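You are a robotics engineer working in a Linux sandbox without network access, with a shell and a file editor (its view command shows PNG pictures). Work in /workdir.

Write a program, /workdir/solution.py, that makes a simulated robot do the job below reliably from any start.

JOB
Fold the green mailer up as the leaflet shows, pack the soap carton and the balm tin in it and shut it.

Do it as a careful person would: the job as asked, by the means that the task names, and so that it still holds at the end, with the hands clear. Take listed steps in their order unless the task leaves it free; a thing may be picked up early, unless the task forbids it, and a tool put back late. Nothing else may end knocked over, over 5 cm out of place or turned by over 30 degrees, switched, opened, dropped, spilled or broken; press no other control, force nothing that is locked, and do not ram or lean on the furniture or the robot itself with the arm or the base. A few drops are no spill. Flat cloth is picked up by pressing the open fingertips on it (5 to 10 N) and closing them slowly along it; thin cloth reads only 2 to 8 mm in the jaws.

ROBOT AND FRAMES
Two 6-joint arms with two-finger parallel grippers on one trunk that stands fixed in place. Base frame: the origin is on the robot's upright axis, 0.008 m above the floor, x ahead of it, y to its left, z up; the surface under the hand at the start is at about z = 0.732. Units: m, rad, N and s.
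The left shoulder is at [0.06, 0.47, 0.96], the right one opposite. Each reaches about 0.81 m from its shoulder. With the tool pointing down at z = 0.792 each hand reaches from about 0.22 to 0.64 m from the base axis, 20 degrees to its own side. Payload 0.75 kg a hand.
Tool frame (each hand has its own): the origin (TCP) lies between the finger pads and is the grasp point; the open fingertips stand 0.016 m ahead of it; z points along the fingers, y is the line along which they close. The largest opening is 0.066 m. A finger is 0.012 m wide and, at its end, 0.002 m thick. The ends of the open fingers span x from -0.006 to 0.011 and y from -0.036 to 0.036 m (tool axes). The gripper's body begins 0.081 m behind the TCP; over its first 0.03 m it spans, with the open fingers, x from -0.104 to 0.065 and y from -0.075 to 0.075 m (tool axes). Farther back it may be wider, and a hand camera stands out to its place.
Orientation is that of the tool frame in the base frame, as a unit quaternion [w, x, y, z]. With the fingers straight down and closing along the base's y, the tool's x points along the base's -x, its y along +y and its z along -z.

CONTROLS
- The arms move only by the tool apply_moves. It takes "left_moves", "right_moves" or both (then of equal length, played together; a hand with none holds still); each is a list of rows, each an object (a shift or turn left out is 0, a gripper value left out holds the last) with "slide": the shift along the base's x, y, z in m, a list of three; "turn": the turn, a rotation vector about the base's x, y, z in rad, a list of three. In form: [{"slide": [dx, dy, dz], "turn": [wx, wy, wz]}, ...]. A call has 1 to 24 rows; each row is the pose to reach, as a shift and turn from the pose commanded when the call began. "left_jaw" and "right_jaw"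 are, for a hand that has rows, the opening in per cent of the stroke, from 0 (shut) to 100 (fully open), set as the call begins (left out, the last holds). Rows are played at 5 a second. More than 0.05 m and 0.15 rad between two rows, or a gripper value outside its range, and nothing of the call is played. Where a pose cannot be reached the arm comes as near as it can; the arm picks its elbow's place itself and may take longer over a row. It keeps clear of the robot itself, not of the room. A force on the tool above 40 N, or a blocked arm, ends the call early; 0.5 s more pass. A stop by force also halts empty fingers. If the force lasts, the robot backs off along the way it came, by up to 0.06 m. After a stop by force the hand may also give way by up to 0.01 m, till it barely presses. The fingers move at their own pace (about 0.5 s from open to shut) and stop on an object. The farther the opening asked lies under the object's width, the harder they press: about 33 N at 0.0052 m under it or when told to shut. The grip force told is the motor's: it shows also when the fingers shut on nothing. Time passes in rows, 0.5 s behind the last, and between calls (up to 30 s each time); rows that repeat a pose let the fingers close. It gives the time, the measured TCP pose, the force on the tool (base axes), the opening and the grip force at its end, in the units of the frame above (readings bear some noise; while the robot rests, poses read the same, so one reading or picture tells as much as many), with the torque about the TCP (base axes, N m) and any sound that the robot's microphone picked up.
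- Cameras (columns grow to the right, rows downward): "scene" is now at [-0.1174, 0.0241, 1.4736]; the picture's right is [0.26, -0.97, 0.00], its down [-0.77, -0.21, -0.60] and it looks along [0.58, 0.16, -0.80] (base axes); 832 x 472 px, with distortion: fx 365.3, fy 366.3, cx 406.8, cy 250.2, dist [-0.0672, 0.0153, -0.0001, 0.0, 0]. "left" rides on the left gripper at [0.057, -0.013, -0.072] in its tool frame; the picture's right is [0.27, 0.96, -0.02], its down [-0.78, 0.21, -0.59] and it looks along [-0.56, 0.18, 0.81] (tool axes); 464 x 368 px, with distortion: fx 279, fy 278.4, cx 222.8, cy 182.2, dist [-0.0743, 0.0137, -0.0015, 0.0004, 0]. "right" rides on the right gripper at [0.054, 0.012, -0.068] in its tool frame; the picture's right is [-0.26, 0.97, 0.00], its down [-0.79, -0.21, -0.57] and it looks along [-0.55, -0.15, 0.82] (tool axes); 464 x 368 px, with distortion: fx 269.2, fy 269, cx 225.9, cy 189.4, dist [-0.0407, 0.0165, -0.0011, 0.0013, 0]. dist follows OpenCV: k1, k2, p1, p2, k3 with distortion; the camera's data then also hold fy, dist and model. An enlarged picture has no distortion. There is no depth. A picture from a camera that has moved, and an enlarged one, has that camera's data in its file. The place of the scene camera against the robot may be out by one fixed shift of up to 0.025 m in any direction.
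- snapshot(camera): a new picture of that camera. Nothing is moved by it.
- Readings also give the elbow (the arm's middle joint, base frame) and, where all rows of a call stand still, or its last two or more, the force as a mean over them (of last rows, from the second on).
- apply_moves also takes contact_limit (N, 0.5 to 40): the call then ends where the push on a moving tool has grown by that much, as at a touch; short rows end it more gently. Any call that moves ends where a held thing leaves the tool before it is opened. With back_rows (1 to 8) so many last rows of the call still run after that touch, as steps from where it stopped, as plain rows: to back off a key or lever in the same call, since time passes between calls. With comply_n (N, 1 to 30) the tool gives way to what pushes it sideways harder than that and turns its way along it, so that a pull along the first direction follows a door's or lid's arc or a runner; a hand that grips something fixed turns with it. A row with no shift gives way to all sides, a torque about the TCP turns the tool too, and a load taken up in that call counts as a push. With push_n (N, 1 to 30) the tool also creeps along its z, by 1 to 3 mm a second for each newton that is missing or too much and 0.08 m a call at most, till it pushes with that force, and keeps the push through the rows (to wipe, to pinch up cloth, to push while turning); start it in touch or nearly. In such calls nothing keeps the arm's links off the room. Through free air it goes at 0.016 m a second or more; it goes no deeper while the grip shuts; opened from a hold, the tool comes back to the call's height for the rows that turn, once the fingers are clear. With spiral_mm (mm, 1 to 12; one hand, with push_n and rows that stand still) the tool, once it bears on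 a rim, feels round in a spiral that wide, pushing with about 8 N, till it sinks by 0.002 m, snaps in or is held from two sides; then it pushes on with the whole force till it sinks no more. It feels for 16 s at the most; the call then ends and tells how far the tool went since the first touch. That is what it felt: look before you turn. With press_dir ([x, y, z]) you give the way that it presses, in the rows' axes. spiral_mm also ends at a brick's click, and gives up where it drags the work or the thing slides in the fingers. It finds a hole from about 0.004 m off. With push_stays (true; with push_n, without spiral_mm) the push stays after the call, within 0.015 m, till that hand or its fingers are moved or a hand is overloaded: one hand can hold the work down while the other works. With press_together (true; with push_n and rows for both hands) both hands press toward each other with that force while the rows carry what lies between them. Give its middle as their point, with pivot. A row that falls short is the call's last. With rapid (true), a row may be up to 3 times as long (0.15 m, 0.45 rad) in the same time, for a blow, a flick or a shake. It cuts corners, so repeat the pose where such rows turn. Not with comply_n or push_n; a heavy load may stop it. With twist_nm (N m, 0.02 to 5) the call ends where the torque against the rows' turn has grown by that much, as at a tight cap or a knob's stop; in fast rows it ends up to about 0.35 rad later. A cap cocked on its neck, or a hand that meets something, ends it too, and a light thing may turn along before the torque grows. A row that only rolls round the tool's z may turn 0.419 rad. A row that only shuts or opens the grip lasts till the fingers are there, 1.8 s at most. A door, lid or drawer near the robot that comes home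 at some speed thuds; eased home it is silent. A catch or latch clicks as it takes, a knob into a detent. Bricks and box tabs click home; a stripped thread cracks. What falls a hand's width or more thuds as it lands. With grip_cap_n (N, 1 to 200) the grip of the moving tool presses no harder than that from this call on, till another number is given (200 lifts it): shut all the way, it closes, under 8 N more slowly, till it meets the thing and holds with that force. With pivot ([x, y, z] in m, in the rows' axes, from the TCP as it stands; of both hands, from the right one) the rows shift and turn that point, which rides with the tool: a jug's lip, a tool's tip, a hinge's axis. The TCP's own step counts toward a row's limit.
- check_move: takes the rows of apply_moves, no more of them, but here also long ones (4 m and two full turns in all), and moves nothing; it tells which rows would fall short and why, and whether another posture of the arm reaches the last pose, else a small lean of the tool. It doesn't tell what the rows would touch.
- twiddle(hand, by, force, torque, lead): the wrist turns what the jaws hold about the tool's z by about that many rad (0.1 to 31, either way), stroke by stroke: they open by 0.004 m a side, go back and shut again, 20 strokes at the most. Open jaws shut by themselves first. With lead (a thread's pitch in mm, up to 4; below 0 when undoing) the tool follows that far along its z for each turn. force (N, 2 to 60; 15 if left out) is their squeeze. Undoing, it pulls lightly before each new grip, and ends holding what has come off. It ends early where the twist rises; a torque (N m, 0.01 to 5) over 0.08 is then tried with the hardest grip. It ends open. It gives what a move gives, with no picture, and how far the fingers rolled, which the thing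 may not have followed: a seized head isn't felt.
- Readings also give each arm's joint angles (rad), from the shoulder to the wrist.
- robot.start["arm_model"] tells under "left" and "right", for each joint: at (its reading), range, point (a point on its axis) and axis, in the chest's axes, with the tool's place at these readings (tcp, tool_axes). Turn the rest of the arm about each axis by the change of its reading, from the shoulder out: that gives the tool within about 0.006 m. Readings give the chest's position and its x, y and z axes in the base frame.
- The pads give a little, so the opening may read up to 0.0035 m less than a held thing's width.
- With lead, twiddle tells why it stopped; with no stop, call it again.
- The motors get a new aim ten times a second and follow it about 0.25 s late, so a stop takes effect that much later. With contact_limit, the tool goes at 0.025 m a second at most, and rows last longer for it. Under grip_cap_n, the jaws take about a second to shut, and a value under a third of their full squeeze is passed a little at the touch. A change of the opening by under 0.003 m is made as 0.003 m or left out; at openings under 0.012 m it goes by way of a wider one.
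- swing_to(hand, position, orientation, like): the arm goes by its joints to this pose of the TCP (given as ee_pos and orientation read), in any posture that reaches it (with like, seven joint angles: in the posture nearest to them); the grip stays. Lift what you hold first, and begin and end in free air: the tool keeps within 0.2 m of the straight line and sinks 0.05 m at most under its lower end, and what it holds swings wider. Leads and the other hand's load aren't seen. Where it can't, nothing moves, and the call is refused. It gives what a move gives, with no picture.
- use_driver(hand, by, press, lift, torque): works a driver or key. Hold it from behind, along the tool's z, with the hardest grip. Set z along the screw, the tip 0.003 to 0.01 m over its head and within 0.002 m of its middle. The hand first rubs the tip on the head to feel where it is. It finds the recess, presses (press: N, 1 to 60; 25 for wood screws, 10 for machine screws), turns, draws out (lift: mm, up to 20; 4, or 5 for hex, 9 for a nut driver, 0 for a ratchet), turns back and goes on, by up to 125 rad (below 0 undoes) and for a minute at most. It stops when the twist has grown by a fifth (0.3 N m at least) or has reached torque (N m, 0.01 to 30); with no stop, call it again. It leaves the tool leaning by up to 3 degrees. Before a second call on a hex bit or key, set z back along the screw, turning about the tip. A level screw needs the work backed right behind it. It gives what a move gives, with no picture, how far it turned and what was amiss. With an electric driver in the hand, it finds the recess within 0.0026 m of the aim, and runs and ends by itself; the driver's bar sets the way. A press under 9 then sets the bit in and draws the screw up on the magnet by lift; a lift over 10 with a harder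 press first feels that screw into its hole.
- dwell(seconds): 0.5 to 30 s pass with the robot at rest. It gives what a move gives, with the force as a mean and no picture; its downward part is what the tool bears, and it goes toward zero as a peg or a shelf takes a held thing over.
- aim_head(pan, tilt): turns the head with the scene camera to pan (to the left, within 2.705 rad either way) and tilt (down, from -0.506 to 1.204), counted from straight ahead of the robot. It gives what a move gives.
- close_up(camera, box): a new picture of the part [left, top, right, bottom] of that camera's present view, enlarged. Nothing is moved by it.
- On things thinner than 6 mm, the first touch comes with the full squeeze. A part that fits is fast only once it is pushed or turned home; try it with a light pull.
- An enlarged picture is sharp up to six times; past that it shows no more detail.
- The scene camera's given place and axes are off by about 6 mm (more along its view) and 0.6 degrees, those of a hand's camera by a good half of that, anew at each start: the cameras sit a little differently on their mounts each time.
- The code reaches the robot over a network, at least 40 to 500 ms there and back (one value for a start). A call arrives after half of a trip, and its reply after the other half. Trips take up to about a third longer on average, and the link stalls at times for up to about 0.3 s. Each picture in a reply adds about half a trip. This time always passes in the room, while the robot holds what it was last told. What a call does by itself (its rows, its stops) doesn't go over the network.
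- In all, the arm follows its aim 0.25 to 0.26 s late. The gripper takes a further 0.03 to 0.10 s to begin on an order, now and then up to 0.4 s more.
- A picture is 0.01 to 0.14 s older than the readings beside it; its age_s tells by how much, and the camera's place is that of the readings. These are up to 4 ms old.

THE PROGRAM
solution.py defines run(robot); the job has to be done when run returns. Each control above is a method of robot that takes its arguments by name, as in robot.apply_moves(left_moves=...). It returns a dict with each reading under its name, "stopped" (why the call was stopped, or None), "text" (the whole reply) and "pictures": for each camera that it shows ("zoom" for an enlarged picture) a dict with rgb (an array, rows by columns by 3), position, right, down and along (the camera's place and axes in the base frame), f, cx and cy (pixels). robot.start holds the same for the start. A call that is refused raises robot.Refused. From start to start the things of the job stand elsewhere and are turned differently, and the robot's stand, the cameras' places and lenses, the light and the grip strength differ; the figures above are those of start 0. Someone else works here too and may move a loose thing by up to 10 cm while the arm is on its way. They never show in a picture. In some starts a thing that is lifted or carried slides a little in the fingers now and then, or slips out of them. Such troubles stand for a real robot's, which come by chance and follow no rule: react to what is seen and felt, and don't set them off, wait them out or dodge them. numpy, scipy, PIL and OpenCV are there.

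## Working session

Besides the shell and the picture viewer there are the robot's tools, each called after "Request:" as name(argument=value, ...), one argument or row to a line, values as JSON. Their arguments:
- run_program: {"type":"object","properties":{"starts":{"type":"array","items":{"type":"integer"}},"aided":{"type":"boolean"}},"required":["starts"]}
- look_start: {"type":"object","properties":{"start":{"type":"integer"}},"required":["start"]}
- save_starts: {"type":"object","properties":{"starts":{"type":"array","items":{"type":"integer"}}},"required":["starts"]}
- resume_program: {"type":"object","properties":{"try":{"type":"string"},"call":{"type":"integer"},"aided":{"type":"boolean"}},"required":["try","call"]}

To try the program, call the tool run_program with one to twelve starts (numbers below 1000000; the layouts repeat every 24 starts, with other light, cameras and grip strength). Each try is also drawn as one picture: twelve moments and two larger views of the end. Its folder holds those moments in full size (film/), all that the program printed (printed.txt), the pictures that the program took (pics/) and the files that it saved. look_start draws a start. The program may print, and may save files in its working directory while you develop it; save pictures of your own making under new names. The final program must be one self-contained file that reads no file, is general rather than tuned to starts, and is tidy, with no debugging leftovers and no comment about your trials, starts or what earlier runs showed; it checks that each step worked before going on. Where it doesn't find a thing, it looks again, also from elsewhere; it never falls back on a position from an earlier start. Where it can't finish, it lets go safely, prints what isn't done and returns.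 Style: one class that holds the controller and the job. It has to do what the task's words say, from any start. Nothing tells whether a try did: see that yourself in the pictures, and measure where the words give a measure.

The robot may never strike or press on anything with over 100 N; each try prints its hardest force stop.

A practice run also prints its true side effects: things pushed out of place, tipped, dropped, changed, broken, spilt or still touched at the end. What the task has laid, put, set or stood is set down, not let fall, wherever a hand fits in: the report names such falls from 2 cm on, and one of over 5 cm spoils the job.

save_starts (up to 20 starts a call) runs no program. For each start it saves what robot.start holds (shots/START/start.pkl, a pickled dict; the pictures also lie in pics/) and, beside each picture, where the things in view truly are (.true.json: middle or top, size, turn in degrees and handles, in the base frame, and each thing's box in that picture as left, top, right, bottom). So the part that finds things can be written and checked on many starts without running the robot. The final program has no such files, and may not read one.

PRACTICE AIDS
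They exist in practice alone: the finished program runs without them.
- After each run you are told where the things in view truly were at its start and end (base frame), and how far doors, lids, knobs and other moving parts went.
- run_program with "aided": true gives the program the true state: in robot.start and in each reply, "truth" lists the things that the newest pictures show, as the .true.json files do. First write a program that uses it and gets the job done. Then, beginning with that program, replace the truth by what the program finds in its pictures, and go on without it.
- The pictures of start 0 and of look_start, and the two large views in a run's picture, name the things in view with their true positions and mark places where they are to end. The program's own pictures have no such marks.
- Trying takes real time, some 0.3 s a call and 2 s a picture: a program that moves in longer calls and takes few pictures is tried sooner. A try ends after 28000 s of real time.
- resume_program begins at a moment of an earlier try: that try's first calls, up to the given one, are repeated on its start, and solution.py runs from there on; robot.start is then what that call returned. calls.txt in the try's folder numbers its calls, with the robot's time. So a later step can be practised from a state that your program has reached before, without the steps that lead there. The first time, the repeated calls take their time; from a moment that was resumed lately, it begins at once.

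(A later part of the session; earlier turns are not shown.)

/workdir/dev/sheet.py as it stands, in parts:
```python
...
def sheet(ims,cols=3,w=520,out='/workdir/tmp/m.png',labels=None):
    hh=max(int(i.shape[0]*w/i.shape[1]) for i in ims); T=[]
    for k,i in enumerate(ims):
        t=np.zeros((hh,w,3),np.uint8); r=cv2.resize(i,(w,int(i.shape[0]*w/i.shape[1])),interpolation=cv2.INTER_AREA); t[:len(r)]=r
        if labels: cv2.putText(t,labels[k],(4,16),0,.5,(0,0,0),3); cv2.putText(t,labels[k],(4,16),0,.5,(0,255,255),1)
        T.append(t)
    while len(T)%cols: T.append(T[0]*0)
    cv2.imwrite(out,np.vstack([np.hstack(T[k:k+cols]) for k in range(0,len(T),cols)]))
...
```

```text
truly, parts that move: green mailer left outer wall turns from 90 (shut) to 0 (open) degrees: -0 at the start, -0 to 90 on the way, 89.6 at the end; green mailer left front ear turns from 90 (shut) to 0 (open) degrees: -0 at the start, -7.4 to 160.1 on the way, 89.5 at the end; green mailer left wall top turns from 90 (shut) to 0 (open) degrees: 0 at the start, 0 to 98.7 on the way, 82.7 at the end; green mailer right front ear turns from 90 (shut) to 0 (open) degrees: -0 at the start, -7.4 to 145.9 on the way, 89.5 at the end; green mailer left back ear turns from 90 (shut) to 0 (open) degrees: 0 at the start, -1.7 to 143.3 on the way, 89.5 at the end; green mailer front wall turns from 90 (shut) to 0 (open) degrees: 0 at the start, 0 to 140 on the way, 89.2 at the end; green mailer left inner wall turns from 90 (shut) to 0 (open) degrees: 0 at the start, -0.1 to 99.9 on the way, 96.6 at the end; green mailer back wall turns from 90 (shut) to 0 (open) degrees: -0 at the start, -0 to 135.6 on the way, 91.2 at the end
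The mailer is folded, packed and shut.

start 239: the program ran to its end; ended at 1107 s after 468 calls; force stops 1, the hardest at 40 N; side effects: none; picture: runs/109_start239/film.png
truly, at the start (base frame, m): green mailer middle [0.35, 0.146, 0.742], turned -86.0 degrees; soap carton middle [0.525, -0.092, 0.758], turned -16.0 degrees; green mailer inside top [0.354, 0.146, 0.744], turned -86.0 degrees; balm tin middle [0.477, -0.149, 0.757], turned 139.0 degrees; green mailer left back ear middle [0.429, 0.266, 0.742], turned to 0.0 degrees (shut 90.0, open 0.0); green mailer left outer wall middle [0.342, 0.271, 0.742], turned to -0.0 degrees (shut 90.0, open 0.0); green mailer back wall middle [0.438, 0.151, 0.742], turned to -0.0 degrees (shut 90.0, open 0.0); green mailer left wall top middle [0.34, 0.305, 0.742], turned to 0.0 degrees (shut 90.0, open 0.0); green mailer left lid wing middle [0.518, 0.262, 0.742], turned to 0.0 degrees (shut 90.0, open 0.0); green mailer left inner wall middle [0.338, 0.34, 0.742], turned to 0.0 degrees (shut 90.0, open 0.0); green mailer lid middle [0.524, 0.157, 0.742], turned to -0.0 degrees (shut 90.0, open 0.0); green mailer left front ear middle [0.256, 0.255, 0.742], turned to -0.0 degrees (shut 90.0, open 0.0); green mailer front wall middle [0.262, 0.141, 0.742], turned to 0.0 degrees (shut 90.0, open 0.0); mailer leaflet middle [0.656, 0.393, 0.874], turned -60.0 degrees; green mailer tuck flap middle [0.606, 0.162, 0.742], turned to -0.0 degrees (shut 90.0, open 0.0); green mailer right back ear middle [0.443, 0.036, 0.742], turned to 0.0 degrees (shut 90.0, open 0.0)
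truly, at the end (base frame, m): green mailer middle [0.315, 0.11, 0.742], turned -93.0 degrees; soap carton middle [0.315, 0.145, 0.754], turned -6.0 degrees; green mailer inside top [0.319, 0.11, 0.744], turned -93.0 degrees; balm tin middle [0.312, 0.078, 0.752], turned 37.0 degrees; green mailer right wall top middle [0.311, 0.02, 0.806], turned to 80.4 degrees (shut 90.0, open 0.0); order board middle [0.514, -0.12, 0.745], turned 128.0 degrees; green mailer left wall top middle [0.319, 0.2, 0.806], turned to 84.0 degrees (shut 90.0, open 0.0); green mailer right outer wall middle [0.311, 0.017, 0.774], turned to 89.6 degrees (shut 90.0, open 0.0); green mailer left outer wall middle [0.32, 0.204, 0.774], turned to 89.6 degrees (shut 90.0, open 0.0); green mailer right inner wall middle [0.312, 0.024, 0.776], turned to 98.9 degrees (shut 90.0, open 0.0); green mailer right lid wing middle [0.313, 0.028, 0.78], turned to 89.9 degrees (shut 90.0, open 0.0); green mailer left inner wall middle [0.319, 0.197, 0.775], turned to 95.3 degrees (shut 90.0, open 0.0); green mailer left lid wing middle [0.32, 0.193, 0.78], turned to 89.1 degrees (shut 90.0, open 0.0); green mailer right front ear middle [0.28, 0.022, 0.773], turned to 89.5 degrees (shut 90.0, open 0.0); mailer leaflet middle [0.656, 0.393, 0.874], turned -60.0 degrees; green mailer lid middle [0.316, 0.11, 0.803], turned to 91.1 degrees (shut 90.0, open 0.0)
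truly, parts that move: green mailer left back ear turns from 90 (shut) to 0 (open) degrees: 0 at the start, -2 to 144.3 on the way, 89.5 at the end; green mailer left outer wall turns from 90 (shut) to 0 (open) degrees: -0 at the start, -0.1 to 90.3 on the way, 89.6 at the end; green mailer back wall turns from 90 (shut) to 0 (open) degrees: -0 at the start, -0 to 135.9 on the way, 91.2 at the end; green mailer left wall top turns from 90 (shut) to 0 (open) degrees: 0 at the start, 0 to 99.1 on the way, 84 at the end; green mailer left lid wing turns from 90 (shut) to 0 (open) degrees: 0 at the start, -0.7 to 150.9 on the way, 89.1 at the end; green mailer left inner wall turns from 90 (shut) to 0 (open) degrees: 0 at the start, 0 to 99.3 on the way, 95.3 at the end; green mailer lid turns from 90 (shut) to 0 (open) degrees: -0 at the start, -45.9 to 91.2 on the way, 91.1 at the end; green mailer left front ear turns from 90 (shut) to 0 (open) degrees: -0 at the start, -7.8 to 162.1 on the way, 89.5 at the end
Could not stand the front wall up: stopped in row 2 (left hand): the force on the tool passed its limit at 40 N (the readings are from after the stop); the commanded pose is now the measured one
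The mailer is folded, packed and shut.
```

```bash
cd /workdir && cmp solution.py tmp/final_105.py && echo same && wc -l solution.py && ls -d runs/109_* && cat dev/sheet.py && ls runs/109_* | head -30
```

```text
same
1288 solution.py
runs/109_start228
runs/109_start229
runs/109_start230
runs/109_start231
runs/109_start232
runs/109_start233
runs/109_start234
runs/109_start235
runs/109_start236
runs/109_start237
runs/109_start238
runs/109_start239
import sys,glob,cv2,numpy as np,os
def sheet(ims,cols=3,w=520,out='/workdir/tmp/m.png',labels=None):
    hh=max(int(i.shape[0]*w/i.shape[1]) for i in ims); T=[]
    for k,i in enumerate(ims):
        t=np.zeros((hh,w,3),np.uint8); r=cv2.resize(i,(w,int(i.shape[0]*w/i.shape[1])),interpolation=cv2.INTER_AREA); t[:len(r)]=r
        if labels: cv2.putText(t,labels[k],(4,16),0,.5,(0,0,0),3); cv2.putText(t,labels[k],(4,16),0,.5,(0,255,255),1)
        T.append(t)
    while len(T)%cols: T.append(T[0]*0)
    cv2.imwrite(out,np.vstack([np.hstack(T[k:k+cols]) for k in range(0,len(T),cols)]))
if __name__=='__main__':
    d=sorted(glob.glob('/workdir/runs/*'),key=lambda s:int(os.path.basename(s).split('_')[0]))[-1] if sys.argv[1]=='last' else glob.glob(f'/workdir/runs/{sys.argv[1]}_*')[0]
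    fs=[f for f in sorted(glob.glob(d+'/pics/*.png')) if '/000_' not in f]
    if len(sys.argv)>4: fs=eval('fs['+sys.argv[4]+']') if ':' in sys.argv[4] else [fs[int(k)] for k in sys.argv[4].split(',')]
    sheet([cv2.imread(f) for f in fs],int(sys.argv[2]),int(sys.argv[3]),labels=[os.path.basename(f)[:-4] for f in fs])
runs/109_start228:
calls.txt
film
film.png
pics
printed.txt
solution.py

runs/109_start229:
calls.txt
film
film.png
pics
printed.txt
solution.py

runs/109_start230:
calls.txt
film
film.png
pics
printed.txt
solution.py

runs/109_start231:
calls.txt
film
film.png
pics
printed.txt
```

```bash
cd /workdir && python3 - <<'E'
import sys,glob,cv2,os
sys.path.insert(0,'dev')
from sheet import sheet
ims=[];lb=[]
for d in sorted(glob.glob('runs/109_*')):
    f=sorted(glob.glob(d+'/pics/*left.png'))[-1]
    ims.append(cv2.imread(f)); lb.append(d[-3:]+' '+os.path.basename(f))
sheet(ims,4,440,labels=lb)
E
for d in runs/109_* runs/106_*; do cmp $d/solution.py solution.py && echo -n "$d same: "; tail -1 $d/printed.txt; done
```

```text
runs/109_start228 same: The mailer is folded, packed and shut.
runs/109_start229 same: The mailer is folded, packed and shut.
runs/109_start230 same: The mailer is folded, packed and shut.
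runs/109_start231 same: The mailer is folded, packed and shut.
runs/109_start232 same: The mailer is folded, packed and shut.
runs/109_start233 same: The mailer is folded, packed and shut.
runs/109_start234 same: The mailer is folded, packed and shut.
runs/109_start235 same: The mailer is folded, packed and shut.
runs/109_start236 same: The mailer is folded, packed and shut.
runs/109_start237 same: The mailer is folded, packed and shut.
runs/109_start238 same: The mailer is folded, packed and shut.
runs/109_start239 same: The mailer is folded, packed and shut.
runs/106_start216 same: The mailer is folded, packed and shut.
runs/106_start217 same: The mailer is folded, packed and shut.
runs/106_start218 same: The mailer is folded, packed and shut.
runs/106_start219 same: The mailer is folded, packed and shut.
runs/106_start220 same: The mailer is folded, packed and shut.
runs/106_start221 same: The mailer is folded, packed and shut.
runs/106_start222 same: The mailer is folded, packed and shut.
runs/106_start223 same: The mailer is folded, packed and shut.
runs/106_start224 same: The mailer is folded, packed and shut.
runs/106_start225 same: The mailer is folded, packed and shut.
runs/106_start226 same: The mailer is folded, packed and shut.
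runs/106_start227 same: The mailer is folded, packed and shut.
```

View /workdir/tmp/m.png

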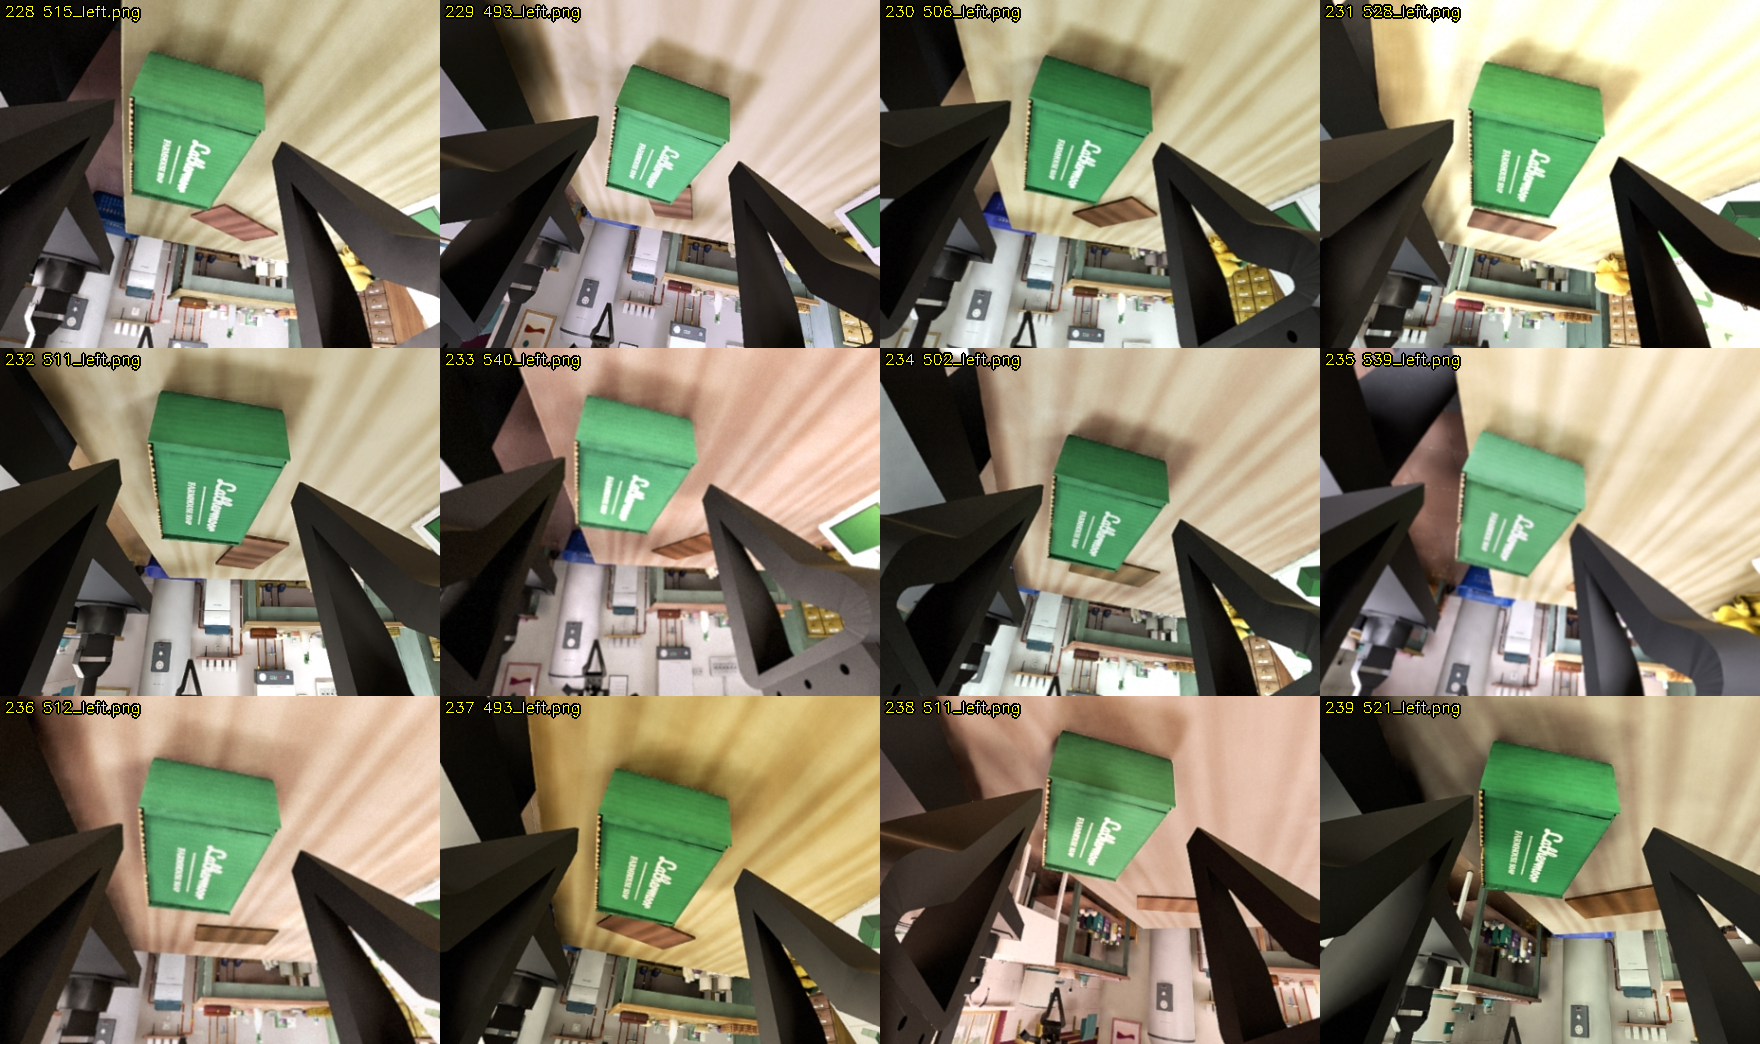

